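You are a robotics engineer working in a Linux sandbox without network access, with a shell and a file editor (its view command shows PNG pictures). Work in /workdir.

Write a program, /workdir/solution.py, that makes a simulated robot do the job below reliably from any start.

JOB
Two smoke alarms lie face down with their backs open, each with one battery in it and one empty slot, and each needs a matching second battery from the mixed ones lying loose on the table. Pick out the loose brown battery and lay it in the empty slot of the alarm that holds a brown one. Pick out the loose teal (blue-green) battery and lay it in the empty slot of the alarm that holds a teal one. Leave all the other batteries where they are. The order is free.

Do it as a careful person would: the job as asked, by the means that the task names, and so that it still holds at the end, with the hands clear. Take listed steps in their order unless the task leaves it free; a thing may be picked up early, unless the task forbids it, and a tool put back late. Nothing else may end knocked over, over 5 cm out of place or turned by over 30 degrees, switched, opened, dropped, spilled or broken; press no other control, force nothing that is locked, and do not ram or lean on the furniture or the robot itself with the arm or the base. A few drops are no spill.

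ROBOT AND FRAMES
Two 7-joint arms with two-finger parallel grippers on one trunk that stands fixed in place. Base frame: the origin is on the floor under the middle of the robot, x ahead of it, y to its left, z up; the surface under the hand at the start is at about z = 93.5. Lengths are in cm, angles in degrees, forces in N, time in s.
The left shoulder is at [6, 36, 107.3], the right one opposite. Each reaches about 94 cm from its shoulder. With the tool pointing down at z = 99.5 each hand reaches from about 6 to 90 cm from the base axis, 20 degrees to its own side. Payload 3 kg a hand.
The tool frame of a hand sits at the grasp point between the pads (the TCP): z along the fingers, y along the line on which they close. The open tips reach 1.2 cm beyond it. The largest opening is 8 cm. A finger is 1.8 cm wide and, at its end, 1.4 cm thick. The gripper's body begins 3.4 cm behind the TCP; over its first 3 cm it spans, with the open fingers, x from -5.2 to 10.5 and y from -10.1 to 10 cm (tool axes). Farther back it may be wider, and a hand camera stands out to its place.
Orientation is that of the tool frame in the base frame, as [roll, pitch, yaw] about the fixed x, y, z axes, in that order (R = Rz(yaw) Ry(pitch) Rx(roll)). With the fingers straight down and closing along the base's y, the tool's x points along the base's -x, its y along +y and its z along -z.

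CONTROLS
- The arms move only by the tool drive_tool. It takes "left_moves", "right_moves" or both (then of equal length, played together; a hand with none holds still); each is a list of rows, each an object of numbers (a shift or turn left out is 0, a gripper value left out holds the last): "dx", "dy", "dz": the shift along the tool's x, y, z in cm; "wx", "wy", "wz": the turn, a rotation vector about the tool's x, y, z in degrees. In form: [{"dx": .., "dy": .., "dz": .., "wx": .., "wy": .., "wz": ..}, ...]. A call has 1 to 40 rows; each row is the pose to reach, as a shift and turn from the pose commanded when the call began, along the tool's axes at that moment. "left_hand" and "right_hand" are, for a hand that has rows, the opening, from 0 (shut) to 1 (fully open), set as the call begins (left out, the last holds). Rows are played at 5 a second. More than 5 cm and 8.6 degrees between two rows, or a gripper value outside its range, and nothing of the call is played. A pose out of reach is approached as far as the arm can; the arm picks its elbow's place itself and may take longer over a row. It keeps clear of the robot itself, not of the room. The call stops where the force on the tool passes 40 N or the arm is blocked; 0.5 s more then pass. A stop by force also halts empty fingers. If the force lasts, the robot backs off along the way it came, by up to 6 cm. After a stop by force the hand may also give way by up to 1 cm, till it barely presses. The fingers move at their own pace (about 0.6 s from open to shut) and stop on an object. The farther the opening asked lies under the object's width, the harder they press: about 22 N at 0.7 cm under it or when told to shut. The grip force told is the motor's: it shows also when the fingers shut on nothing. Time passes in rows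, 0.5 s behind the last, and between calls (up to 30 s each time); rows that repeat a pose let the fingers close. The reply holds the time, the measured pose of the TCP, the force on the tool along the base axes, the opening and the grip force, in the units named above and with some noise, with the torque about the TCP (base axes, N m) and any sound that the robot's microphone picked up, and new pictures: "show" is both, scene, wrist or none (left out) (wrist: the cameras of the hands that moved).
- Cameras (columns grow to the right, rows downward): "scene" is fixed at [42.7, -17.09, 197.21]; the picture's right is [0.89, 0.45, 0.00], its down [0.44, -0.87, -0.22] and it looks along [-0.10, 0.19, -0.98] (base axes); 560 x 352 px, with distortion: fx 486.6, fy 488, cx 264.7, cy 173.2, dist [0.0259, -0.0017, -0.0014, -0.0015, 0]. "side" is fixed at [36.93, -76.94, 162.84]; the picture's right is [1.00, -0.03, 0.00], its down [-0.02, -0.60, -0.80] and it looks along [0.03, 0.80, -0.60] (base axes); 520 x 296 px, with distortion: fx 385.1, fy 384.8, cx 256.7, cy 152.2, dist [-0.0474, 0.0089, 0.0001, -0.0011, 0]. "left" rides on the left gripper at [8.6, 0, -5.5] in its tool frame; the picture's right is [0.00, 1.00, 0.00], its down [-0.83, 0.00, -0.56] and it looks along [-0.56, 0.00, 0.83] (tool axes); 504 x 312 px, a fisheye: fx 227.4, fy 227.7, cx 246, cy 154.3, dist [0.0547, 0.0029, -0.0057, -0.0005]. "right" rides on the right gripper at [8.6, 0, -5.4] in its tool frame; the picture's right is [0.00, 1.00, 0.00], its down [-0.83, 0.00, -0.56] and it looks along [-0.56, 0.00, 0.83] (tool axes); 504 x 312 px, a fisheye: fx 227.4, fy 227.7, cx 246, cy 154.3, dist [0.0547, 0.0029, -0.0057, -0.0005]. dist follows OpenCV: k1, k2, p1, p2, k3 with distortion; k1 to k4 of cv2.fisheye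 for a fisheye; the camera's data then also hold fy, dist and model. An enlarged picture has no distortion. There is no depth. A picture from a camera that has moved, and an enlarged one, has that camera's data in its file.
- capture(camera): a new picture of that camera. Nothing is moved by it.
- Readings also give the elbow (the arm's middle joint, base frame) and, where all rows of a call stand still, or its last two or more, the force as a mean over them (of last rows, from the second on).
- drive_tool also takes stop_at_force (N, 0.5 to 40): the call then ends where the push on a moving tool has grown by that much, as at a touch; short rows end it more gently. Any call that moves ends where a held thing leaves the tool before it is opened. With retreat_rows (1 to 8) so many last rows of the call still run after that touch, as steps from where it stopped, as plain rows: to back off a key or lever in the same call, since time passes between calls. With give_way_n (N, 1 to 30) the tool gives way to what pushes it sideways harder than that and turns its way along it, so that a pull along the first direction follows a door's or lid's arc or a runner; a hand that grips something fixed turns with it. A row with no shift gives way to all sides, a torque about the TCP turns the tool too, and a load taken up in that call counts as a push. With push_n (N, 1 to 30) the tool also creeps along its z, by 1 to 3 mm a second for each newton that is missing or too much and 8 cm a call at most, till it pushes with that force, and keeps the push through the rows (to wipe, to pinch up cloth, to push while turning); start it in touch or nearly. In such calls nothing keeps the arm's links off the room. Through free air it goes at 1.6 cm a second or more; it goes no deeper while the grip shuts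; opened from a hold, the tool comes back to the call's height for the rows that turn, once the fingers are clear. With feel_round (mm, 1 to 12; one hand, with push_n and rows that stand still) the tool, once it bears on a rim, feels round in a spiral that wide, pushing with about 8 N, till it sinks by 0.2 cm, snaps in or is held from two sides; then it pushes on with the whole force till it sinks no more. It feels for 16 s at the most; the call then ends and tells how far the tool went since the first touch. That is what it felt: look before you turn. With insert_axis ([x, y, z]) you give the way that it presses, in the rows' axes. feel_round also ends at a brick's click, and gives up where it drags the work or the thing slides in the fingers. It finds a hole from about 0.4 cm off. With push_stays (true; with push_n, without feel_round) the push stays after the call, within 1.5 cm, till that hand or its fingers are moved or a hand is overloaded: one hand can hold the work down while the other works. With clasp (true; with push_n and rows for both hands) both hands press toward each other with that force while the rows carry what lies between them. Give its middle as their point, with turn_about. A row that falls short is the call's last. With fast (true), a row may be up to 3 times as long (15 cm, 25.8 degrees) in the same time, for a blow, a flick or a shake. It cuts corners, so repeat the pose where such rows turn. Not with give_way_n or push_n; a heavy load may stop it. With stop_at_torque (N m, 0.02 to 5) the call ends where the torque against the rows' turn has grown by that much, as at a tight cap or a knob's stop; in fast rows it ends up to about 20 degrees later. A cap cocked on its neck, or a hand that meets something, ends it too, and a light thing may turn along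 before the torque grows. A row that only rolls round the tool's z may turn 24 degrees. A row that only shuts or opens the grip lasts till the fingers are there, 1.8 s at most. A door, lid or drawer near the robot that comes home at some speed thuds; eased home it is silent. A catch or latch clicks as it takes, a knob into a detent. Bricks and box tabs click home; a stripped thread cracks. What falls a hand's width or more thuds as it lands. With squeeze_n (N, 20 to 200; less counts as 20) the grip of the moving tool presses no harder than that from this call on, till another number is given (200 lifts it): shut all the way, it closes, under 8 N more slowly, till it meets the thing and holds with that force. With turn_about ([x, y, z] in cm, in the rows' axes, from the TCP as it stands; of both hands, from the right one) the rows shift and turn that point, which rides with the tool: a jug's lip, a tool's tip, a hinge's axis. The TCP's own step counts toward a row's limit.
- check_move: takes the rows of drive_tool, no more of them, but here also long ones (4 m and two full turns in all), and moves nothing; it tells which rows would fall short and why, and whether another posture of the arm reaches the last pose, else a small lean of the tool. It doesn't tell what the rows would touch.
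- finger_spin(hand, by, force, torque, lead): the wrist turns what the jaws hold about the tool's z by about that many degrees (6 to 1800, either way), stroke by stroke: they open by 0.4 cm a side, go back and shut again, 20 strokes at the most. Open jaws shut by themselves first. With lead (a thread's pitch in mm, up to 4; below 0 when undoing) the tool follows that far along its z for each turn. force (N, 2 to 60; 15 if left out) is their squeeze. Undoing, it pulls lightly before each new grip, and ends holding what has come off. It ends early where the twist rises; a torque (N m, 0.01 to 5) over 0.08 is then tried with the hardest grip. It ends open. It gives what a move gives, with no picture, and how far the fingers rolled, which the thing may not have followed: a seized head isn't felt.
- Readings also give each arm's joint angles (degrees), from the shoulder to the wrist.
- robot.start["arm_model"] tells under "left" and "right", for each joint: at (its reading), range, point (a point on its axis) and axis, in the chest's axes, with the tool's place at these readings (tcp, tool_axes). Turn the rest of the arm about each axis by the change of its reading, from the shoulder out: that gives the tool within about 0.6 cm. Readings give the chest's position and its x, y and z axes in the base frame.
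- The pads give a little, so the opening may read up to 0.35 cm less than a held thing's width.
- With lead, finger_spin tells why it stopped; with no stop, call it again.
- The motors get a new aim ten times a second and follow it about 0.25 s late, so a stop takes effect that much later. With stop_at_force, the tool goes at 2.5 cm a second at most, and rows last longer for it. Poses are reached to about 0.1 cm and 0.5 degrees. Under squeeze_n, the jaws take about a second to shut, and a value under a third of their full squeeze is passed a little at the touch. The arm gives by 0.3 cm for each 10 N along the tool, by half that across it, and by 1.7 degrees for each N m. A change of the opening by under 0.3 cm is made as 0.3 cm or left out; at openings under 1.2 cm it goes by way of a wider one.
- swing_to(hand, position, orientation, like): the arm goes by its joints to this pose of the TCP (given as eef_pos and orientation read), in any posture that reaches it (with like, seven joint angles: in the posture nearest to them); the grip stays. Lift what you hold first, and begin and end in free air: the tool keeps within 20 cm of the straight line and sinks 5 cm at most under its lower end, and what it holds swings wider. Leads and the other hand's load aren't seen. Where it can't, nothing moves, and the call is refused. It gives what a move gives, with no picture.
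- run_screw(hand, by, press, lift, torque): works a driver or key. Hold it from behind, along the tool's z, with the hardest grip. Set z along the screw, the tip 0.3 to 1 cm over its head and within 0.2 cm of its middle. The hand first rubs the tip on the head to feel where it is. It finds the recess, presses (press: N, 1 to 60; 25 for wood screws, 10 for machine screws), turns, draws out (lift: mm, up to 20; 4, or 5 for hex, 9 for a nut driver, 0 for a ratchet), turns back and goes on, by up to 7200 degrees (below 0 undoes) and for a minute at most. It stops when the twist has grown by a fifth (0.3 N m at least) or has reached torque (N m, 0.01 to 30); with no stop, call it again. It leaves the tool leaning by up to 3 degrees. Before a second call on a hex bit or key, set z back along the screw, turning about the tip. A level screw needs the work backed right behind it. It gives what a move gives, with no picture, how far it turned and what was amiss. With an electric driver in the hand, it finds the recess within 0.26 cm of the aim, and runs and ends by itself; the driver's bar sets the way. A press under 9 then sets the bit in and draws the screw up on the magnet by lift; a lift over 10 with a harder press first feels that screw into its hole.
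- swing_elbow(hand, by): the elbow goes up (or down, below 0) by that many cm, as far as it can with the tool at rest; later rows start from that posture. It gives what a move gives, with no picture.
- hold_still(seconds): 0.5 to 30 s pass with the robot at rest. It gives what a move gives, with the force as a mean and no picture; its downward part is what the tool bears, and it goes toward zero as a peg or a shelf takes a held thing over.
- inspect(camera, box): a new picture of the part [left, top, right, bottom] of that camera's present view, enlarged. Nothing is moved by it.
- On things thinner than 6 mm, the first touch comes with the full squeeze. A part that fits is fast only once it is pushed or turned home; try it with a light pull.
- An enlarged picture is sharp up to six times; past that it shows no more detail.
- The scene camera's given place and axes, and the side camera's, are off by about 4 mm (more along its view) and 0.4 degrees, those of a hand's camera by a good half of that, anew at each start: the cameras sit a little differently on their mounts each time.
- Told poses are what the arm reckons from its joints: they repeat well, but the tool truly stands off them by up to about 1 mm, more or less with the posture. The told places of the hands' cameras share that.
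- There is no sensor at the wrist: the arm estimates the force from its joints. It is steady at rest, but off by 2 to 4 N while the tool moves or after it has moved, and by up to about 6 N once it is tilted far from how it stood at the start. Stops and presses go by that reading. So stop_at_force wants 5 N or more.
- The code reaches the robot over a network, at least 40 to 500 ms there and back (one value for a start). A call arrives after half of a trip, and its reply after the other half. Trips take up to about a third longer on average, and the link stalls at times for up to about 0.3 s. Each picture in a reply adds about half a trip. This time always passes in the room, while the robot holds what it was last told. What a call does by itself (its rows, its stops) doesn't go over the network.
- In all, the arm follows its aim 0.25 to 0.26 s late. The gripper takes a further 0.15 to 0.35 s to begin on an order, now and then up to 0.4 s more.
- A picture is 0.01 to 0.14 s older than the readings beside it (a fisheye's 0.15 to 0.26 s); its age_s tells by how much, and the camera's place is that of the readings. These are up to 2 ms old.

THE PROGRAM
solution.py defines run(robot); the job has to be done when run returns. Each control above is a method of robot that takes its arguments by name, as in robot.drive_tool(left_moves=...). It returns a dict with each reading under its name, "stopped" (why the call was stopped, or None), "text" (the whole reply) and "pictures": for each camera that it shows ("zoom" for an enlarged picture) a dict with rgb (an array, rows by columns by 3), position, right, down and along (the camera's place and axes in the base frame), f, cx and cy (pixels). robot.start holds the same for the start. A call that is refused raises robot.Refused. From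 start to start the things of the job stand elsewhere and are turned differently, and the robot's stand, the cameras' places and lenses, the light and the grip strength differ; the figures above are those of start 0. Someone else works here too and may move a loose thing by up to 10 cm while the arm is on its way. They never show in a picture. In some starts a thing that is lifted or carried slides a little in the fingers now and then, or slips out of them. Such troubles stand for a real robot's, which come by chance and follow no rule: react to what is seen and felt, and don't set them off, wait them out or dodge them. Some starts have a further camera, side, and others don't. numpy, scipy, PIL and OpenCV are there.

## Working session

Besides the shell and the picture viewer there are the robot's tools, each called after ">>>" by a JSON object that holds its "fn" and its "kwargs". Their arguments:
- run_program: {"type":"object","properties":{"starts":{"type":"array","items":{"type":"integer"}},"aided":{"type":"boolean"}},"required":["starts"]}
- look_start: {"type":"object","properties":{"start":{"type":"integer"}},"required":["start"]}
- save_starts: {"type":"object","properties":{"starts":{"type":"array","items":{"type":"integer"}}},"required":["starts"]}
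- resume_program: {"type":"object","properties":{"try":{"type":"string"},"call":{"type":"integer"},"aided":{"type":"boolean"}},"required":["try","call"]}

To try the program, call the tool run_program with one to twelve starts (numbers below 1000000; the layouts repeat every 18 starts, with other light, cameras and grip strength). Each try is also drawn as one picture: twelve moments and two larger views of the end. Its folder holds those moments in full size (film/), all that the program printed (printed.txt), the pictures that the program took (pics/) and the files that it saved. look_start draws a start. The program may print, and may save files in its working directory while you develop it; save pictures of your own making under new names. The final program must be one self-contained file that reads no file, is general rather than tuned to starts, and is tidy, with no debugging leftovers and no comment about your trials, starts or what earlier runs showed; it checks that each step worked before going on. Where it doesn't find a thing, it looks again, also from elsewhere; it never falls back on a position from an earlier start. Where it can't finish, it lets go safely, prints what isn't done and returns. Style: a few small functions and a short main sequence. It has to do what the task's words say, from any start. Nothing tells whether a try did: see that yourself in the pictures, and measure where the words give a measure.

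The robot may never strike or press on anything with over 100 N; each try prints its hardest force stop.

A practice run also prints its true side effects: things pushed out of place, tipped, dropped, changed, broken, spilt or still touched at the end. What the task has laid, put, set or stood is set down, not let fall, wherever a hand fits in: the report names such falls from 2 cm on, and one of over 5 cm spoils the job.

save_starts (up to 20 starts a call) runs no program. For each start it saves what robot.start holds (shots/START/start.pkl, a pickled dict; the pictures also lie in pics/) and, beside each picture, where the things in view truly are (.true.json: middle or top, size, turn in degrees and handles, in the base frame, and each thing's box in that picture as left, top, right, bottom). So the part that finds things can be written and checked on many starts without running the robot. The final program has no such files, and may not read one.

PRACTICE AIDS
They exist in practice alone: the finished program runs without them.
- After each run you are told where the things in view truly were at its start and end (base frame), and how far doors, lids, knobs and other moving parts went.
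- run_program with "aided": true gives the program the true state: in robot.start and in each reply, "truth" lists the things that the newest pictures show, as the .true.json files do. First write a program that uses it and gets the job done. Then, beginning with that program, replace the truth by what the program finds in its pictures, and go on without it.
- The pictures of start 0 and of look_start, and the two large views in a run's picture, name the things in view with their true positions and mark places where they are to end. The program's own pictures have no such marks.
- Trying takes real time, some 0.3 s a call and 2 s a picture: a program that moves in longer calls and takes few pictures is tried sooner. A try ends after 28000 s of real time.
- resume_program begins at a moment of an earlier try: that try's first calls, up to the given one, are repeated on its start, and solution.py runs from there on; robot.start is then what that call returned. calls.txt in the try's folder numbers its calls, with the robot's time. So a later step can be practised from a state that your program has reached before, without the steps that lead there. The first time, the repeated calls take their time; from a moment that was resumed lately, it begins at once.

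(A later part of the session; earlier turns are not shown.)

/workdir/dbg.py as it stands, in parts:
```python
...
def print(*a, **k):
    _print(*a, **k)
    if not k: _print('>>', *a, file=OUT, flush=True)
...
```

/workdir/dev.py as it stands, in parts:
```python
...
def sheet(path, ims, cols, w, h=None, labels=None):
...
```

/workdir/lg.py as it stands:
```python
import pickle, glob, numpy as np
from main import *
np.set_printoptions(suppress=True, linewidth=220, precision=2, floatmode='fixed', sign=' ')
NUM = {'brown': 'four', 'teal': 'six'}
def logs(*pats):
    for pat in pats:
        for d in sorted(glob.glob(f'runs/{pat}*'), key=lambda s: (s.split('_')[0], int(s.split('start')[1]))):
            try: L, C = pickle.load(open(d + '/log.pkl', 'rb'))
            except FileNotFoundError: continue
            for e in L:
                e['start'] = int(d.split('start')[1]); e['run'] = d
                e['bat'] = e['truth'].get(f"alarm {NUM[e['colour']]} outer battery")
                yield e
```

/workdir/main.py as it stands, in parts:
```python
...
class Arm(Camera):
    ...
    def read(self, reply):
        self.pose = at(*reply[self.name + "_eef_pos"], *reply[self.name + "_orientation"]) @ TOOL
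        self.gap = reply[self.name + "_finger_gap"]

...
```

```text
truly, at the end (base frame, cm): alarm four outer battery middle [45.1, -17.1, 97.0], turned 0.0 degrees; alarm four outer battery slot top [45.1, -17.0, 96.3], turned -90.0 degrees; alarm six outer battery middle [45.3, 8.0, 97.0], turned -1.0 degrees; alarm six outer battery slot top [45.3, 8.1, 96.3], turned -91.0 degrees; pen middle [53.0, 42.0, 94.0], turned -78.0 degrees; test record pad middle [54.0, 60.0, 93.8], turned -87.0 degrees; alarm back plate middle [55.0, -38.0, 93.8], turned -90.0 degrees; empty battery carton middle [60.5, 48.5, 95.0], turned -76.0 degrees; new battery box front clip middle [63.1, -66.0, 97.9], turned to -0.0 degrees (shut 0.0, open 95.0); rubber stamp middle [65.0, 65.5, 97.4], turned -98.0 degrees; number four smoke alarm middle [45.0, -19.9, 95.8], turned -90.0 degrees; new battery box lid middle [68.7, -65.8, 98.7], turned -87.0 degrees; new battery middle [67.5, -59.9, 94.5], turned 3.0 degrees; new battery middle [67.1, -61.4, 94.5], turned 3.0 degrees; rechargeable battery middle [69.0, 46.0, 94.2], turned -11.0 degrees; alarm four inner battery middle [44.9, -18.6, 97.0], turned -180.0 degrees
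truly, parts that move: load button slides from 0 (shut) to 2 (open) mm: -0 at the start, -0 to -0 on the way, -0 at the end; alarm six outer battery slot spring slides from 0 (shut) to 4 (open) mm: -0 at the start, -0 to 2.2 on the way, 2.1 at the end; alarm four outer battery slot spring slides from 0 (shut) to 4 (open) mm: -0 at the start, -0 to 2.2 on the way, 2.2 at the end; new battery box front clip turns from 0 (shut) to 95 (open) degrees: -0 at the start, -0 to -0 on the way, -0 at the end; new battery box left clip turns from 0 (shut) to 95 (open) degrees: -0 at the start, -0 to -0 on the way, -0 at the end; alarm four inner battery slot spring slides from 0 (shut) to 4 (open) mm: 2 at the start, 2 to 2.2 on the way, 2 at the end; alarm five test button slides from 0 (shut) to 1 (open) mm: -0 at the start, -0 to -0 on the way, -0 at the end; alarm six inner battery slot spring slides from 0 (shut) to 4 (open) mm: 2.1 at the start, 2.1 to 2.2 on the way, 2.1 at the end
The brown battery is in its slot.
The teal battery is in its slot.

start 2020: the program ran to its end; ended at 155 s after 91 calls; force stops 0; side effects: none; picture: runs/019_start2020/film.png
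truly, at the start (base frame, cm): alarm four outer battery middle [56.3, -6.5, 94.2], turned -15.0 degrees; alarm four outer battery slot top [50.1, -17.1, 96.3], turned -90.0 degrees; alarm six outer battery middle [36.4, -25.2, 94.2], turned 157.0 degrees; alarm six outer battery slot top [50.1, 7.9, 96.3], turned -90.0 degrees; alarm six inner battery middle [49.9, 6.3, 97.0], turned -180.0 degrees; number six smoke alarm middle [50.0, 5.0, 95.8], turned -90.0 degrees; alarm four inner battery middle [49.9, -18.7, 97.0], turned -180.0 degrees; number four smoke alarm middle [50.0, -20.0, 95.8], turned -90.0 degrees; load button middle [62.4, 15.4, 95.8], slid to -0.0 (shut 0.0, open 0.2); new battery middle [33.0, -20.0, 94.2], turned -20.0 degrees; rechargeable battery middle [33.0, 5.0, 94.2], turned 30.0 degrees; spent battery middle [45.0, -7.5, 94.2], turned -50.0 degrees; battery tester middle [65.0, 17.0, 95.4], turned -86.0 degrees; alarm back plate middle [60.0, -38.0, 93.8], turned -90.0 degrees; alarm back plate middle [75.0, 0.0, 93.8], turned -90.0 degrees
truly, at the end (base frame, cm): alarm four outer battery middle [50.3, -17.0, 97.0], turned -1.0 degrees; alarm four outer battery slot top [50.3, -16.9, 96.3], turned -91.0 degrees; alarm six outer battery middle [50.3, 7.8, 97.0], turned -1.0 degrees; alarm six outer battery slot top [50.3, 7.9, 96.3], turned -90.0 degrees; pen middle [58.0, 42.0, 94.0], turned -78.0 degrees; test record pad middle [59.0, 60.0, 93.8], turned -87.0 degrees; alarm back plate middle [60.0, -38.0, 93.8], turned -90.0 degrees; empty battery carton middle [65.5, 48.5, 95.0], turned -76.0 degrees; new battery box front clip middle [68.1, -66.0, 97.9], turned to -0.0 degrees (shut 0.0, open 95.0); number four smoke alarm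 middle [50.1, -19.8, 95.8], turned -91.0 degrees; alarm four inner battery middle [50.0, -18.5, 97.0], turned 179.0 degrees; new battery middle [33.0, -20.0, 94.2], turned -20.0 degrees; alarm four inner battery slot spring middle [52.8, -18.5, 96.9], slid to 0.2 (shut 0.0, open 0.4); rubber stamp middle [70.0, 65.5, 97.4], turned -98.0 degrees; ink pad middle [59.4, 76.5, 94.0], turned -88.0 degrees; new battery middle [72.5, -59.9, 94.5], turned 3.0 degrees
truly, parts that move: load button slides from 0 (shut) to 2 (open) mm: -0 at the start, -0 to -0 on the way, -0 at the end; new battery box front clip turns from 0 (shut) to 95 (open) degrees: -0 at the start, -0 to -0 on the way, -0 at the end; new battery box left clip turns from 0 (shut) to 95 (open) degrees: -0 at the start, -0 to -0 on the way, -0 at the end; alarm four outer battery slot spring slides from 0 (shut) to 4 (open) mm: -0 at the start, -0 to 2.2 on the way, 2.2 at the end; alarm four inner battery slot spring slides from 0 (shut) to 4 (open) mm: 2 at the start, 2 to 2.2 on the way, 2 at the end; alarm six inner battery slot spring slides from 0 (shut) to 4 (open) mm: 2.1 at the start, 2.1 to 2.2 on the way, 2.1 at the end; alarm six outer battery slot spring slides from 0 (shut) to 4 (open) mm: -0 at the start, -0 to 2.2 on the way, 2.1 at the end
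The brown battery is in its slot.
The teal battery is in its slot.

start 2021: the program ran to its end; ended at 127 s after 92 calls; force stops 0; side effects: none; picture: runs/019_start2021/film.png
truly, at the start (base frame, cm): alarm four outer battery middle [56.2, -2.9, 94.2], turned -129.0 degrees; alarm four outer battery slot top [45.1, -12.1, 96.3], turned -90.0 degrees; alarm six outer battery middle [30.3, -19.4, 94.2], turned 174.0 degrees; alarm six outer battery slot top [45.1, 12.9, 96.3], turned -90.0 degrees; alarm six inner battery middle [44.9, 11.3, 97.0], turned -180.0 degrees; load button middle [57.4, 20.4, 95.8], slid to -0.0 (shut 0.0, open 0.2); number six smoke alarm middle [45.0, 10.0, 95.8], turned -90.0 degrees; alarm back plate middle [55.0, -33.0, 93.8], turned -90.0 degrees; alarm six outer battery slot spring middle [42.5, 12.9, 96.9], slid to -0.0 (shut 0.0, open 0.4); battery tester middle [60.0, 22.0, 95.4], turned -86.0 degrees; number five smoke alarm middle [72.0, -36.5, 96.0], turned -78.0 degrees; alarm back plate middle [70.0, 5.0, 93.8], turned -90.0 degrees; new battery box left clip middle [68.4, -52.1, 97.9], turned to -0.0 degrees (shut 0.0, open 95.0); number four smoke alarm middle [45.0, -15.0, 95.8], turned -90.0 degrees; alarm four inner battery middle [44.9, -13.7, 97.0], turned -180.0 degrees; spent battery middle [40.0, -2.5, 94.2], turned -50.0 degrees
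truly, at the end (base frame, cm): alarm four outer battery middle [45.3, -11.9, 97.0], turned -1.0 degrees; alarm four outer battery slot top [45.3, -11.9, 96.3], turned -91.0 degrees; alarm six outer battery middle [45.2, 13.0, 97.0], turned 0.0 degrees; alarm six outer battery slot top [45.2, 13.1, 96.3], turned -90.0 degrees; pen middle [53.0, 47.0, 94.0], turned -78.0 degrees; empty battery carton middle [60.5, 53.5, 95.0], turned -76.0 degrees; test record pad middle [54.0, 65.0, 93.8], turned -87.0 degrees; new battery box front clip middle [63.1, -61.0, 97.9], turned to -0.0 degrees (shut 0.0, open 95.0); alarm back plate middle [55.0, -33.0, 93.8], turned -90.0 degrees; new battery box left clip middle [68.4, -52.1, 97.9], turned to -0.0 degrees (shut 0.0, open 95.0); new battery box lid middle [68.7, -60.7, 98.7], turned -87.0 degrees; new battery middle [67.1, -56.4, 94.5], turned 3.0 degrees; new battery middle [67.5, -54.9, 94.5], turned 3.0 degrees; new battery middle [67.1, -57.9, 94.5], turned -177.0 degrees; new battery middle [67.2, -59.3, 94.5], turned 3.0 degrees; rechargeable battery middle [69.0, 51.0, 94.2], turned -11.0 degrees
truly, parts that move: load button slides from 0 (shut) to 2 (open) mm: -0 at the start, -0 to -0 on the way, -0 at the end; alarm six outer battery slot spring slides from 0 (shut) to 4 (open) mm: -0 at the start, -0 to 2.2 on the way, 2.1 at the end; new battery box left clip turns from 0 (shut) to 95 (open) degrees: -0 at the start, -0 to -0 on the way, -0 at the end; alarm four outer battery slot spring slides from 0 (shut) to 4 (open) mm: -0 at the start, -0 to 2.2 on the way, 2.2 at the end; new battery box front clip turns from 0 (shut) to 95 (open) degrees: -0 at the start, -0 to -0 on the way, -0 at the end; alarm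 four inner battery slot spring slides from 0 (shut) to 4 (open) mm: 2 at the start, 2 to 2.2 on the way, 2 at the end; alarm six inner battery slot spring slides from 0 (shut) to 4 (open) mm: 2.1 at the start, 2.1 to 2.2 on the way, 2.1 at the end
The brown battery is in its slot.
The teal battery is in its slot.

start 2022: the program ran to its end; ended at 133 s after 91 calls; force stops 1, the hardest at 40 N; side effects: none; picture: runs/019_start2022/film.png
truly, at the start (base frame, cm): alarm four outer battery middle [43.5, 4.3, 94.2], turned -153.0 degrees; alarm four outer battery slot top [55.1, -7.1, 96.3], turned -90.0 degrees; alarm six outer battery middle [51.5, 24.4, 94.2], turned 128.0 degrees; alarm six outer battery slot top [55.1, 17.9, 96.3], turned -90.0 degrees; alarm four inner battery middle [54.9, -8.7, 97.0], turned -180.0 degrees; alarm six inner battery middle [54.9, 16.3, 97.0], turned -180.0 degrees; number four smoke alarm middle [55.0, -10.0, 95.8], turned -90.0 degrees; load button middle [67.4, 25.4, 95.8], slid to -0.0 (shut 0.0, open 0.2); number six smoke alarm middle [55.0, 15.0, 95.8], turned -90.0 degrees; new battery middle [38.0, -10.0, 94.2], turned -20.0 degrees; battery tester middle [70.0, 27.0, 95.4], turned -86.0 degrees; pen middle [63.0, 52.0, 94.0], turned -78.0 degrees; spent battery middle [50.0, 2.5, 94.2], turned -50.0 degrees; rechargeable battery middle [38.0, 15.0, 94.2], turned 30.0 degrees; alarm back plate middle [65.0, -28.0, 93.8], turned -90.0 degrees; paint brush middle [81.0, 43.0, 94.3], turned -28.0 degrees
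truly, at the end (base frame, cm): alarm four outer battery middle [55.3, -6.9, 97.0], turned -2.0 degrees; alarm four outer battery slot top [55.3, -7.0, 96.3], turned -91.0 degrees; alarm six outer battery middle [55.2, 17.8, 97.0], turned -1.0 degrees; alarm six outer battery slot top [55.2, 17.8, 96.3], turned -91.0 degrees; pen middle [63.0, 52.0, 94.0], turned -78.0 degrees; new battery box front clip middle [73.1, -56.0, 97.9], turned to -0.0 degrees (shut 0.0, open 95.0); empty battery carton middle [70.5, 58.5, 95.0], turned -76.0 degrees; test record pad middle [64.0, 70.0, 93.8], turned -87.0 degrees; alarm six outer battery slot spring middle [52.4, 17.9, 96.9], slid to 0.21 (shut 0.0, open 0.4); alarm back plate middle [65.0, -28.0, 93.8], turned -90.0 degrees; alarm six inner battery middle [54.9, 16.3, 97.0], turned 179.0 degrees; rechargeable battery middle [38.0, 15.0, 94.2], turned 30.0 degrees
truly, parts that move: load button slides from 0 (shut) to 2 (open) mm: -0 at the start, -0 to -0 on the way, -0 at the end; new battery box front clip turns from 0 (shut) to 95 (open) degrees: -0 at the start, -0 to -0 on the way, -0 at the end; alarm four outer battery slot spring slides from 0 (shut) to 4 (open) mm: -0 at the start, -0 to 2.2 on the way, 2.2 at the end; alarm four inner battery slot spring slides from 0 (shut) to 4 (open) mm: 2 at the start, 2 to 2.2 on the way, 2 at the end; alarm five test button slides from 0 (shut) to 1 (open) mm: -0 at the start, -0 to -0 on the way, -0 at the end; alarm six outer battery slot spring slides from 0 (shut) to 4 (open) mm: -0 at the start, -0 to 2.2 on the way, 2.1 at the end; alarm six inner battery slot spring slides from 0 (shut) to 4 (open) mm: 2.1 at the start, 2.1 to 2.2 on the way, 2.1 at the end; tester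 needle turns from 0 (shut) to 92 (open) degrees: 0 at the start, 0 to 0 on the way, 0 at the end
The brown battery is in its slot.
The teal battery is in its slot.

start 2023: the program ran to its end; ended at 119 s after 86 calls; force stops 0; side effects: none; picture: runs/019_start2023/film.png
truly, at the start (base frame, cm): alarm four outer battery middle [36.8, -31.3, 94.2], turned -23.0 degrees; alarm four outer battery slot top [50.1, -17.1, 96.3], turned -90.0 degrees; alarm six outer battery middle [51.5, -9.1, 94.2], turned -51.0 degrees; alarm six outer battery slot top [50.1, 7.9, 96.3], turned -90.0 degrees; load button middle [62.4, 15.4, 95.8], slid to -0.0 (shut 0.0, open 0.2); alarm six inner battery middle [49.9, 6.3, 97.0], turned -180.0 degrees; alarm six outer battery slot spring middle [47.5, 7.9, 96.9], slid to -0.0 (shut 0.0, open 0.4); number six smoke alarm middle [50.0, 5.0, 95.8], turned -90.0 degrees; battery tester middle [65.0, 17.0, 95.4], turned -86.0 degrees; number four smoke alarm middle [50.0, -20.0, 95.8], turned -90.0 degrees; alarm four inner battery middle [49.9, -18.7, 97.0], turned -180.0 degrees; alarm back plate middle [60.0, -38.0, 93.8], turned -90.0 degrees; alarm four outer battery slot spring middle [47.5, -17.1, 96.9], slid to -0.0 (shut 0.0, open 0.4); alarm back plate middle [75.0, 0.0, 93.8], turned -90.0 degrees; spent battery middle [45.0, -7.5, 94.2], turned -50.0 degrees; new battery middle [33.0, -20.0, 94.2], turned -20.0 degrees
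truly, at the end (base frame, cm): alarm four outer battery middle [50.4, -17.0, 97.0], turned -1.0 degrees; alarm four outer battery slot top [50.4, -17.0, 96.3], turned -91.0 degrees; alarm six outer battery middle [50.2, 8.0, 97.0], turned -1.0 degrees; alarm six outer battery slot top [50.2, 8.0, 96.3], turned -91.0 degrees; pen middle [58.0, 42.0, 94.0], turned -78.0 degrees; test record pad middle [59.0, 60.0, 93.8], turned -87.0 degrees; alarm back plate middle [60.0, -38.0, 93.8], turned -90.0 degrees; empty battery carton middle [65.5, 48.5, 95.0], turned -76.0 degrees; new battery box front clip middle [68.1, -66.0, 97.9], turned to -0.0 degrees (shut 0.0, open 95.0); number four smoke alarm middle [50.2, -19.9, 95.8], turned -91.0 degrees; alarm four inner battery middle [50.1, -18.6, 97.0], turned 179.0 degrees; new battery middle [33.0, -20.0, 94.2], turned -20.0 degrees; new battery box left clip middle [73.4, -57.1, 97.9], turned to -0.0 degrees (shut 0.0, open 95.0); alarm four outer battery slot spring middle [47.5, -17.0, 96.9], slid to 0.22 (shut 0.0, open 0.4); rubber stamp middle [70.0, 65.5, 97.4], turned -98.0 degrees; ink pad middle [59.4, 76.5, 94.0], turned -88.0 degrees
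truly, parts that move: load button slides from 0 (shut) to 2 (open) mm: -0 at the start, -0 to -0 on the way, -0 at the end; alarm six outer battery slot spring slides from 0 (shut) to 4 (open) mm: -0 at the start, -0 to 2.2 on the way, 2.1 at the end; alarm four outer battery slot spring slides from 0 (shut) to 4 (open) mm: -0 at the start, -0 to 2.2 on the way, 2.2 at the end; new battery box front clip turns from 0 (shut) to 95 (open) degrees: -0 at the start, -0 to -0 on the way, -0 at the end; new battery box left clip turns from 0 (shut) to 95 (open) degrees: -0 at the start, -0 to -0 on the way, -0 at the end; alarm four inner battery slot spring slides from 0 (shut) to 4 (open) mm: 2 at the start, 2 to 2.2 on the way, 2 at the end; alarm six inner battery slot spring slides from 0 (shut) to 4 (open) mm: 2.1 at the start, 2.1 to 2.2 on the way, 2.1 at the end
The brown battery is in its slot.
The teal battery is in its slot.

start 2024: the program ran to its end; ended at 160 s after 89 calls; force stops 0; side effects: none; picture: runs/019_start2024/film.png
truly, at the start (base frame, cm): alarm four outer battery middle [45.4, -25.5, 94.2], turned 149.0 degrees; alarm four outer battery slot top [45.1, -12.1, 96.3], turned -90.0 degrees; alarm six outer battery middle [26.9, 25.4, 94.2], turned 9.0 degrees; alarm six outer battery slot top [45.1, 12.9, 96.3], turned -90.0 degrees; alarm six outer battery slot spring middle [42.5, 12.9, 96.9], slid to -0.0 (shut 0.0, open 0.4); alarm six inner battery middle [44.9, 11.3, 97.0], turned -180.0 degrees; load button middle [57.4, 20.4, 95.8], slid to -0.0 (shut 0.0, open 0.2); number six smoke alarm middle [45.0, 10.0, 95.8], turned -90.0 degrees; battery tester middle [60.0, 22.0, 95.4], turned -86.0 degrees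; rechargeable battery middle [28.0, 10.0, 94.2], turned 30.0 degrees; alarm four inner battery middle [44.9, -13.7, 97.0], turned -180.0 degrees; alarm back plate middle [55.0, -33.0, 93.8], turned -90.0 degrees; pen middle [53.0, 47.0, 94.0], turned -78.0 degrees; number four smoke alarm middle [45.0, -15.0, 95.8], turned -90.0 degrees; number five smoke alarm middle [72.0, -36.6, 96.0], turned -78.0 degrees; alarm four outer battery slot spring middle [42.5, -12.1, 96.9], slid to -0.0 (shut 0.0, open 0.4)
truly, at the end (base frame, cm): alarm four outer battery middle [45.3, -12.0, 97.0], turned -1.0 degrees; alarm four outer battery slot top [45.3, -12.0, 96.3], turned -92.0 degrees; alarm six outer battery middle [45.2, 13.0, 97.0], turned 0.0 degrees; alarm six outer battery slot top [45.2, 13.0, 96.3], turned -90.0 degrees; pen middle [53.0, 47.0, 94.0], turned -78.0 degrees; empty battery carton middle [60.5, 53.5, 95.0], turned -76.0 degrees; test record pad middle [54.0, 65.0, 93.8], turned -87.0 degrees; new battery box front clip middle [63.1, -61.0, 97.9], turned to -0.0 degrees (shut 0.0, open 95.0); alarm back plate middle [55.0, -33.0, 93.8], turned -90.0 degrees; new battery box left clip middle [68.3, -52.1, 97.9], turned to -0.0 degrees (shut 0.0, open 95.0); new battery box lid middle [68.7, -60.8, 98.7], turned -87.0 degrees; new battery middle [67.1, -56.4, 94.5], turned 3.0 degrees; new battery middle [67.5, -54.9, 94.5], turned 3.0 degrees; new battery middle [67.1, -57.9, 94.5], turned -177.0 degrees; new battery middle [67.2, -59.4, 94.5], turned 3.0 degrees; rechargeable battery middle [69.0, 51.0, 94.2], turned -11.0 degrees
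truly, parts that move: alarm six outer battery slot spring slides from 0 (shut) to 4 (open) mm: -0 at the start, -0 to 2.2 on the way, 2.1 at the end; load button slides from 0 (shut) to 2 (open) mm: -0 at the start, -0 to -0 on the way, -0 at the end; alarm four outer battery slot spring slides from 0 (shut) to 4 (open) mm: -0 at the start, -0 to 2.2 on the way, 2.2 at the end; new battery box front clip turns from 0 (shut) to 95 (open) degrees: -0 at the start, -0 to -0 on the way, -0 at the end; new battery box left clip turns from 0 (shut) to 95 (open) degrees: -0 at the start, -0 to -0 on the way, -0 at the end; alarm four inner battery slot spring slides from 0 (shut) to 4 (open) mm: 2 at the start, 2 to 2.2 on the way, 2 at the end; alarm six inner battery slot spring slides from 0 (shut) to 4 (open) mm: 2.1 at the start, 2.1 to 2.2 on the way, 2.1 at the end
The brown battery is in its slot.
The teal battery is in its slot.

start 2025: the program ran to its end; ended at 153 s after 91 calls; force stops 0; side effects: none; picture: runs/019_start2025/film.png
truly, at the start (base frame, cm): alarm four outer battery middle [30.3, 2.5, 94.2], turned 10.0 degrees; alarm four outer battery slot top [50.1, -7.1, 96.3], turned -90.0 degrees; alarm six outer battery middle [40.2, 23.6, 94.2], turned -149.0 degrees; alarm six outer battery slot top [50.1, 17.9, 96.3], turned -90.0 degrees; alarm four inner battery middle [49.9, -8.7, 97.0], turned -180.0 degrees; number four smoke alarm middle [50.0, -10.0, 95.8], turned -90.0 degrees; alarm four outer battery slot spring middle [47.5, -7.1, 96.9], slid to -0.0 (shut 0.0, open 0.4); load button middle [62.4, 25.4, 95.8], slid to -0.0 (shut 0.0, open 0.2); alarm six outer battery slot spring middle [47.5, 17.9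, 96.9], slid to -0.0 (shut 0.0, open 0.4); battery tester middle [65.0, 27.0, 95.4], turned -86.0 degrees; alarm six inner battery middle [49.9, 16.3, 97.0], turned -180.0 degrees; alarm back plate middle [60.0, -28.0, 93.8], turned -90.0 degrees; number six smoke alarm middle [50.0, 15.0, 95.8], turned -90.0 degrees; number one smoke alarm middle [87.1, -10.9, 96.0], turned -73.0 degrees; spent battery middle [45.0, 2.5, 94.2], turned -50.0 degrees; alarm back plate middle [75.0, 10.0, 93.8], turned -90.0 degrees
truly, at the end (base frame, cm): alarm four outer battery middle [50.4, -7.1, 97.0], turned -2.0 degrees; alarm four outer battery slot top [50.4, -7.0, 96.3], turned -92.0 degrees; alarm six outer battery middle [50.4, 18.0, 97.0], turned -2.0 degrees; alarm six outer battery slot top [50.4, 18.1, 96.3], turned -91.0 degrees; pen middle [58.0, 52.0, 94.0], turned -78.0 degrees; new battery box front clip middle [68.1, -56.0, 97.9], turned to -0.0 degrees (shut 0.0, open 95.0); empty battery carton middle [65.5, 58.5, 95.0], turned -76.0 degrees; alarm back plate middle [60.0, -28.0, 93.8], turned -90.0 degrees; alarm six outer battery slot spring middle [47.5, 18.2, 96.9], slid to 0.21 (shut 0.0, open 0.4); new battery box lid middle [73.7, -55.8, 98.7], turned -87.0 degrees; new battery middle [72.1, -51.4, 94.5], turned 3.0 degrees; load button middle [62.4, 25.4, 95.8], slid to -0.0 (shut 0.0, open 0.2); new battery middle [72.1, -52.9, 94.5], turned -177.0 degrees; new battery middle [72.2, -54.4, 94.5], turned 3.0 degrees; new battery middle [72.5, -49.9, 94.5], turned 3.0 degrees; new battery middle [72.3, -57.3, 94.5], turned 3.0 degrees
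truly, parts that move: alarm four outer battery slot spring slides from 0 (shut) to 4 (open) mm: -0 at the start, -0 to 2.2 on the way, 2.2 at the end; load button slides from 0 (shut) to 2 (open) mm: -0 at the start, -0 to -0 on the way, -0 at the end; alarm six outer battery slot spring slides from 0 (shut) to 4 (open) mm: -0 at the start, -0 to 2.2 on the way, 2.1 at the end; new battery box front clip turns from 0 (shut) to 95 (open) degrees: -0 at the start, -0 to -0 on the way, -0 at the end; new battery box left clip turns from 0 (shut) to 95 (open) degrees: -0 at the start, -0 to -0 on the way, -0 at the end; alarm four inner battery slot spring slides from 0 (shut) to 4 (open) mm: 2 at the start, 2 to 2.2 on the way, 2 at the end; alarm six inner battery slot spring slides from 0 (shut) to 4 (open) mm: 2.1 at the start, 2.1 to 2.2 on the way, 2.1 at the end
The brown battery is in its slot.
The teal battery is in its slot.

start 2026: the program ran to its end; ended at 123 s after 91 calls; force stops 0; side effects: none; picture: runs/019_start2026/film.png
truly, at the start (base frame, cm): alarm four outer battery middle [27.6, 15.2, 94.2], turned 73.0 degrees; alarm four outer battery slot top [50.1, -12.1, 96.3], turned -90.0 degrees; alarm six outer battery middle [42.8, 19.6, 94.2], turned 65.0 degrees; alarm six outer battery slot top [50.1, 12.9, 96.3], turned -90.0 degrees; alarm four inner battery middle [49.9, -13.7, 97.0], turned -180.0 degrees; number four smoke alarm middle [50.0, -15.0, 95.8], turned -90.0 degrees; alarm four outer battery slot spring middle [47.5, -12.1, 96.9], slid to -0.0 (shut 0.0, open 0.4); alarm back plate middle [60.0, -33.0, 93.8], turned -90.0 degrees; alarm six outer battery slot spring middle [47.5, 12.9, 96.9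], slid to -0.0 (shut 0.0, open 0.4); alarm six inner battery middle [49.9, 11.3, 97.0], turned -180.0 degrees; spent battery middle [45.0, -2.5, 94.2], turned -50.0 degrees; number six smoke alarm middle [50.0, 10.0, 95.8], turned -90.0 degrees; number five smoke alarm middle [77.0, -36.6, 96.0], turned -78.0 degrees; load button middle [62.4, 20.4, 95.8], slid to -0.0 (shut 0.0, open 0.2); pen middle [58.0, 47.0, 94.0], turned -78.0 degrees; rechargeable battery middle [33.0, 10.0, 94.2], turned 30.0 degrees
truly, at the end (base frame, cm): alarm four outer battery middle [50.4, -12.0, 97.0], turned -1.0 degrees; alarm four outer battery slot top [50.4, -11.9, 96.3], turned -91.0 degrees; alarm six outer battery middle [50.2, 12.9, 97.0], turned -1.0 degrees; alarm six outer battery slot top [50.2, 12.9, 96.3], turned -91.0 degrees; pen middle [58.0, 47.0, 94.0], turned -78.0 degrees; test record pad middle [59.0, 65.0, 93.8], turned -87.0 degrees; empty battery carton middle [65.5, 53.5, 95.0], turned -76.0 degrees; alarm back plate middle [60.0, -33.0, 93.8], turned -90.0 degrees; new battery box lid middle [73.7, -60.8, 98.7], turned -87.0 degrees; new battery middle [72.5, -54.9, 94.5], turned 3.0 degrees; rechargeable battery middle [74.0, 51.0, 94.2], turned -11.0 degrees; new battery box middle [73.7, -60.8, 96.1], turned -87.0 degrees; number four smoke alarm middle [50.2, -14.8, 95.8], turned -91.0 degrees; rubber stamp middle [70.0, 70.5, 97.4], turned -98.0 degrees; new battery middle [72.4, -63.8, 94.5], turned -177.0 degrees
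truly, parts that move: alarm four outer battery slot spring slides from 0 (shut) to 4 (open) mm: -0 at the start, -0 to 2.2 on the way, 2.2 at the end; alarm six outer battery slot spring slides from 0 (shut) to 4 (open) mm: -0 at the start, -0 to 2.2 on the way, 2.1 at the end; load button slides from 0 (shut) to 2 (open) mm: -0 at the start, -0 to -0 on the way, -0 at the end; new battery box front clip turns from 0 (shut) to 95 (open) degrees: -0 at the start, -0 to -0 on the way, -0 at the end; new battery box left clip turns from 0 (shut) to 95 (open) degrees: -0 at the start, -0 to -0 on the way, -0 at the end; alarm six test button slides from 0 (shut) to 1 (open) mm: -0 at the start, -0 to -0 on the way, -0 at the end; alarm four inner battery slot spring slides from 0 (shut) to 4 (open) mm: 2 at the start, 2 to 2.2 on the way, 2 at the end; alarm six inner battery slot spring slides from 0 (shut) to 4 (open) mm: 2.1 at the start, 2.1 to 2.2 on the way, 2.1 at the end
The brown battery is in its slot.
The teal battery is in its slot.

start 2027: the program ran to its end; ended at 138 s after 88 calls; force stops 0; side effects: none; picture: runs/019_start2027/film.png
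truly, at the start (base frame, cm): alarm four outer battery middle [39.6, -24.1, 94.2], turned -122.0 degrees; alarm four outer battery slot top [50.1, -12.1, 96.3], turned -90.0 degrees; alarm six outer battery middle [30.0, 19.1, 94.2], turned 11.0 degrees; alarm six outer battery slot top [50.1, 12.9, 96.3], turned -90.0 degrees; alarm six inner battery middle [49.9, 11.3, 97.0], turned -180.0 degrees; alarm four inner battery middle [49.9, -13.7, 97.0], turned -180.0 degrees; number four smoke alarm middle [50.0, -15.0, 95.8], turned -90.0 degrees; number six smoke alarm middle [50.0, 10.0, 95.8], turned -90.0 degrees; load button middle [62.4, 20.4, 95.8], slid to -0.0 (shut 0.0, open 0.2); alarm back plate middle [60.0, -33.0, 93.8], turned -90.0 degrees; battery tester middle [65.0, 22.0, 95.4], turned -86.0 degrees; rechargeable battery middle [33.0, 10.0, 94.2], turned 30.0 degrees; spent battery middle [45.0, -2.5, 94.2], turned -50.0 degrees; number five smoke alarm middle [77.0, -36.6, 96.0], turned -78.0 degrees; new battery middle [33.0, -15.0, 94.2], turned -20.0 degrees; pen middle [58.0, 47.0, 94.0], turned -78.0 degrees
truly, at the end (base frame, cm): alarm four outer battery middle [50.3, -12.2, 97.0], turned -1.0 degrees; alarm four outer battery slot top [50.3, -12.2, 96.3], turned -91.0 degrees; alarm six outer battery middle [50.2, 13.0, 97.0], turned -1.0 degrees; alarm six outer battery slot top [50.2, 13.1, 96.3], turned -91.0 degrees; pen middle [58.0, 47.0, 94.0], turned -78.0 degrees; test record pad middle [59.0, 65.0, 93.8], turned -87.0 degrees; empty battery carton middle [65.5, 53.5, 95.0], turned -76.0 degrees; alarm back plate middle [60.0, -33.0, 93.8], turned -90.0 degrees; new battery box front clip middle [68.1, -61.0, 97.9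], turned to -0.0 degrees (shut 0.0, open 95.0); new battery box left clip middle [73.3, -52.1, 97.9], turned to -0.0 degrees (shut 0.0, open 95.0); new battery box lid middle [73.7, -60.8, 98.7], turned -87.0 degrees; new battery middle [72.1, -56.4, 94.5], turned 3.0 degrees; new battery middle [72.5, -54.9, 94.5], turned 3.0 degrees; new battery middle [72.1, -57.9, 94.5], turned -177.0 degrees; new battery middle [72.2, -59.4, 94.5], turned 3.0 degrees; rechargeable battery middle [74.0, 51.0, 94.2], turned -11.0 degrees
truly, parts that move: load button slides from 0 (shut) to 2 (open) mm: -0 at the start, -0 to -0 on the way, -0 at the end; new battery box front clip turns from 0 (shut) to 95 (open) degrees: -0 at the start, -0 to -0 on the way, -0 at the end; new battery box left clip turns from 0 (shut) to 95 (open) degrees: -0 at the start, -0 to -0 on the way, -0 at the end; alarm four outer battery slot spring slides from 0 (shut) to 4 (open) mm: -0 at the start, -0 to 2.2 on the way, 2.2 at the end; alarm six outer battery slot spring slides from 0 (shut) to 4 (open) mm: -0 at the start, -0 to 2.2 on the way, 2.1 at the end; alarm four inner battery slot spring slides from 0 (shut) to 4 (open) mm: 2 at the start, 2 to 2.2 on the way, 2 at the end; alarm four test button slides from 0 (shut) to 1 (open) mm: -0 at the start, -0 to -0 on the way, -0 at the end; alarm six inner battery slot spring slides from 0 (shut) to 4 (open) mm: 2.1 at the start, 2.1 to 2.2 on the way, 2.1 at the end
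The brown battery is in its slot.
The teal battery is in its slot.
```

```bash
cd /workdir && cat > summ.py <<'E'
import sys, glob, re, numpy as np
for d in sorted(sum((glob.glob(f'runs/{p}_*') for p in sys.argv[1:]), [])):
    L = open(d + '/log.txt').read().split('\n'); out = []; last = {}
    for l in L:
        n = lambda s: [float(x) for x in re.findall(r'-?\d+\.?\d*', s)]
        if 'in hand' in l:
            v = n(l); out.append('h%.2f' % v[1] + ('(%.1f,%.1f,%.0f)' % (v[2], v[4], v[5]) if abs(v[5]) > 1.5 or abs(abs(v[2]) - .9) > .15 or abs(v[4] + .9) > .15 else ''))
        elif 'state' in l:
            v = n(l)[:4]; s = l.split()[1]
            if s != 'empty': out.append('%s%+.2f' % (s[0].upper(), v[0] - max(v[1:])))
        elif 'pressed' in l: out.append('p%.2f' % n(l)[0])
        elif 'NOT FOUND' in l: out.append('NF')
        elif ' fit ' in l:
            w = l.split(); name = ' '.join(w[3:]).split('[')[0]; v = n(l[l.index('['):])
            if name in last and np.hypot(v[0] - last[name][0], v[1] - last[name][1]) > 1.6: out.append('MOVED%.1f' % np.hypot(v[0] - last[name][0], v[1] - last[name][1]))
            last[name] = v
            if v[4] < (0.5 if 'loose' in name else 0.75): out.append('%s:%s%.2f' % (w[2][0], name[0], v[4]))
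        elif l.startswith('   !'): out.append('!' + l[l.index(']') + 2:][:18])
        elif l.startswith('>>'): out.append('|' if 'is in its' in l else 'SETBACK')
    print(d.split('start')[1], ' '.join(out))
E
python3 summ.py 019; grep -A12 "teal battery \[" runs/019_start2018/log.txt | grep -E "state|pressed|>>"; grep "!" runs/019_start2022/log.txt | cut -c1-600
```

```text
2016 h0.94 h0.79 h0.89 R-0.22 p98.98 S+0.18 | h0.95 h0.83(1.1,-1.1,1) h0.85(1.1,-1.1,1) R-0.14 p98.96 S+0.13 |
2017 h0.92 h0.82 h0.93(1.1,-1.0,1) R-0.43 p98.96 S+0.30 | h0.82 h0.88 h0.87 R-0.22 p98.99 S+0.07 |
2018 h0.95 h0.87 h0.88 R-0.18 p98.97 S+0.18 | h0.94 h0.82 h0.86 R-0.20 p99.03 R-0.01 SETBACK S+0.15 R+0.00 p99.04 S+0.02 |
2019 h0.88 h0.75(0.9,-1.1,4) h0.93(0.9,-1.1,4) r:a0.70 R-0.27 p98.98 S+0.03 | h0.92 h0.77(-0.7,-1.2,4) h0.87(-0.7,-1.2,4) R-0.19 p98.97 S+0.17 |
2020 h0.88(1.0,-1.1,4) h0.91(1.0,-1.1,4) h0.94(1.0,-1.1,4) R-0.25 p98.98 S+0.30 | h0.79(1.1,-1.1,2) h0.76(1.1,-1.2,5) h0.76(1.1,-1.3,6) R-0.24 p98.95 S+0.17 |
2021 h0.93 h0.88 h0.90(-0.6,-1.1,2) R-0.20 p98.94 S+0.31 | h0.91 h0.81 h0.77 R-0.28 p98.92 S+0.10 |
2022 h0.86 h0.73 h0.93 r:a0.70 R-0.30 !stopped in row 19  p98.93 S+0.23 | h0.96 h0.88 h0.91 R-0.20 p98.95 S+0.15 |
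2023 h0.95(1.1,-1.0,-0) h0.92(1.1,-1.0,-0) h0.92(1.2,-1.0,-1) R-0.60 p98.89 S+0.26 | s:l0.48 h0.96 h0.90 h0.89 R-0.24 p98.92 S+0.08 |
2024 h0.87 h0.78 h0.91 R-0.23 p98.98 S+0.25 | h0.88 h0.88 h0.89 R-0.19 p98.98 S+0.23 |
2025 h0.83 h0.87 h0.93 R-0.22 p98.94 S+0.16 | h0.87 h0.84 h0.78 R-0.19 p99.02 S+0.13 |
2026 h0.92 h0.80 h0.90 R-0.26 p98.94 S+0.30 | h0.94 h0.90 h0.85(1.1,-1.0,-1) R-0.26 p98.95 S+0.05 |
2027 h0.96(-0.8,-0.9,0) h0.90(-0.7,-0.9,0) h0.91(-0.7,-1.0,1) R-0.20 p98.93 S+0.23 | h0.87 h0.84(0.8,-1.0,3) h0.91(0.8,-1.0,3) R-0.31 p98.97 S+0.20 |
   state empty [-0.00 -0.00  0.00 -0.00] 
   state raised [0.64 0.84 0.72 0.47] 
   pressed z 99.03 [-2.4, 0.9, 19.1]
   state raised [0.49 0.40 0.50 0.35] 
>> Setback: the teal slot shows as raised
   state seated [0.76 0.61 0.58 0.44] 
   state raised [0.54 0.43 0.54 0.32] 
   pressed z 99.04 [-1.6, 0.2, 17.8]
   state seated [0.48 0.28 0.46 0.35] 
>> The teal battery is in its slot.
   ! 38 ['press', 'drive'] stopped in row 19 (right hand): the force on the tool passed its limit at 40 N (the readings are from after the stop); the commanded pose is now the measured one []
```

```bash
cd /workdir && python3 - <<'E'
import glob, re, numpy as np, collections
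P=collections.defaultdict(list)
for f in glob.glob('runs/01[2-9]_*/log.txt'):
    s=int(f.split('start')[1].split('/')[0]); seen=set()
    for l in open(f):
        m=re.match(r'\d+ t\d+ (left|right) (.*?) \[\s*(\S+)\s+(\S+)',l)
        if m and m[2] not in seen: seen.add(m[2]); P[s%18,m[2]].append((float(m[3]),float(m[4]),s,f[5:8]))
n=0
for k,v in sorted(P.items()):
    med=np.median([x[:2] for x in v],0)
    for x in v:
        n+=1
        if np.hypot(*(x[:2]-med))>0.5: print(k,x,med,len(v))
print(n)
E
cat > t29.py <<'E'
from lg import *
import dev
ims=[];lab=[]
for e in logs('019_start2018','019_start2019','019_start2026','019_start2017'):
    if e.get('state') in('seated','raised') and e['cam']!='scene' and (e['colour']=='teal')!=(e['start']==2019):
        ims.append(e['pic']['rgb']*1.5); lab.append('%d %s'%(e['start'],e['state']))
dev.sheet('v/seat.png',ims[:10],5,300,300,lab)
E
python3 t29.py
```

```text
(11, 'alarm with a brown battery') (50.67, -15.22, 1307, '016') [ 49.975 -15.05 ] 4
(11, 'loose brown battery') (39.88, -24.57, 1307, '016') [ 39.59  -24.135] 4
258
```

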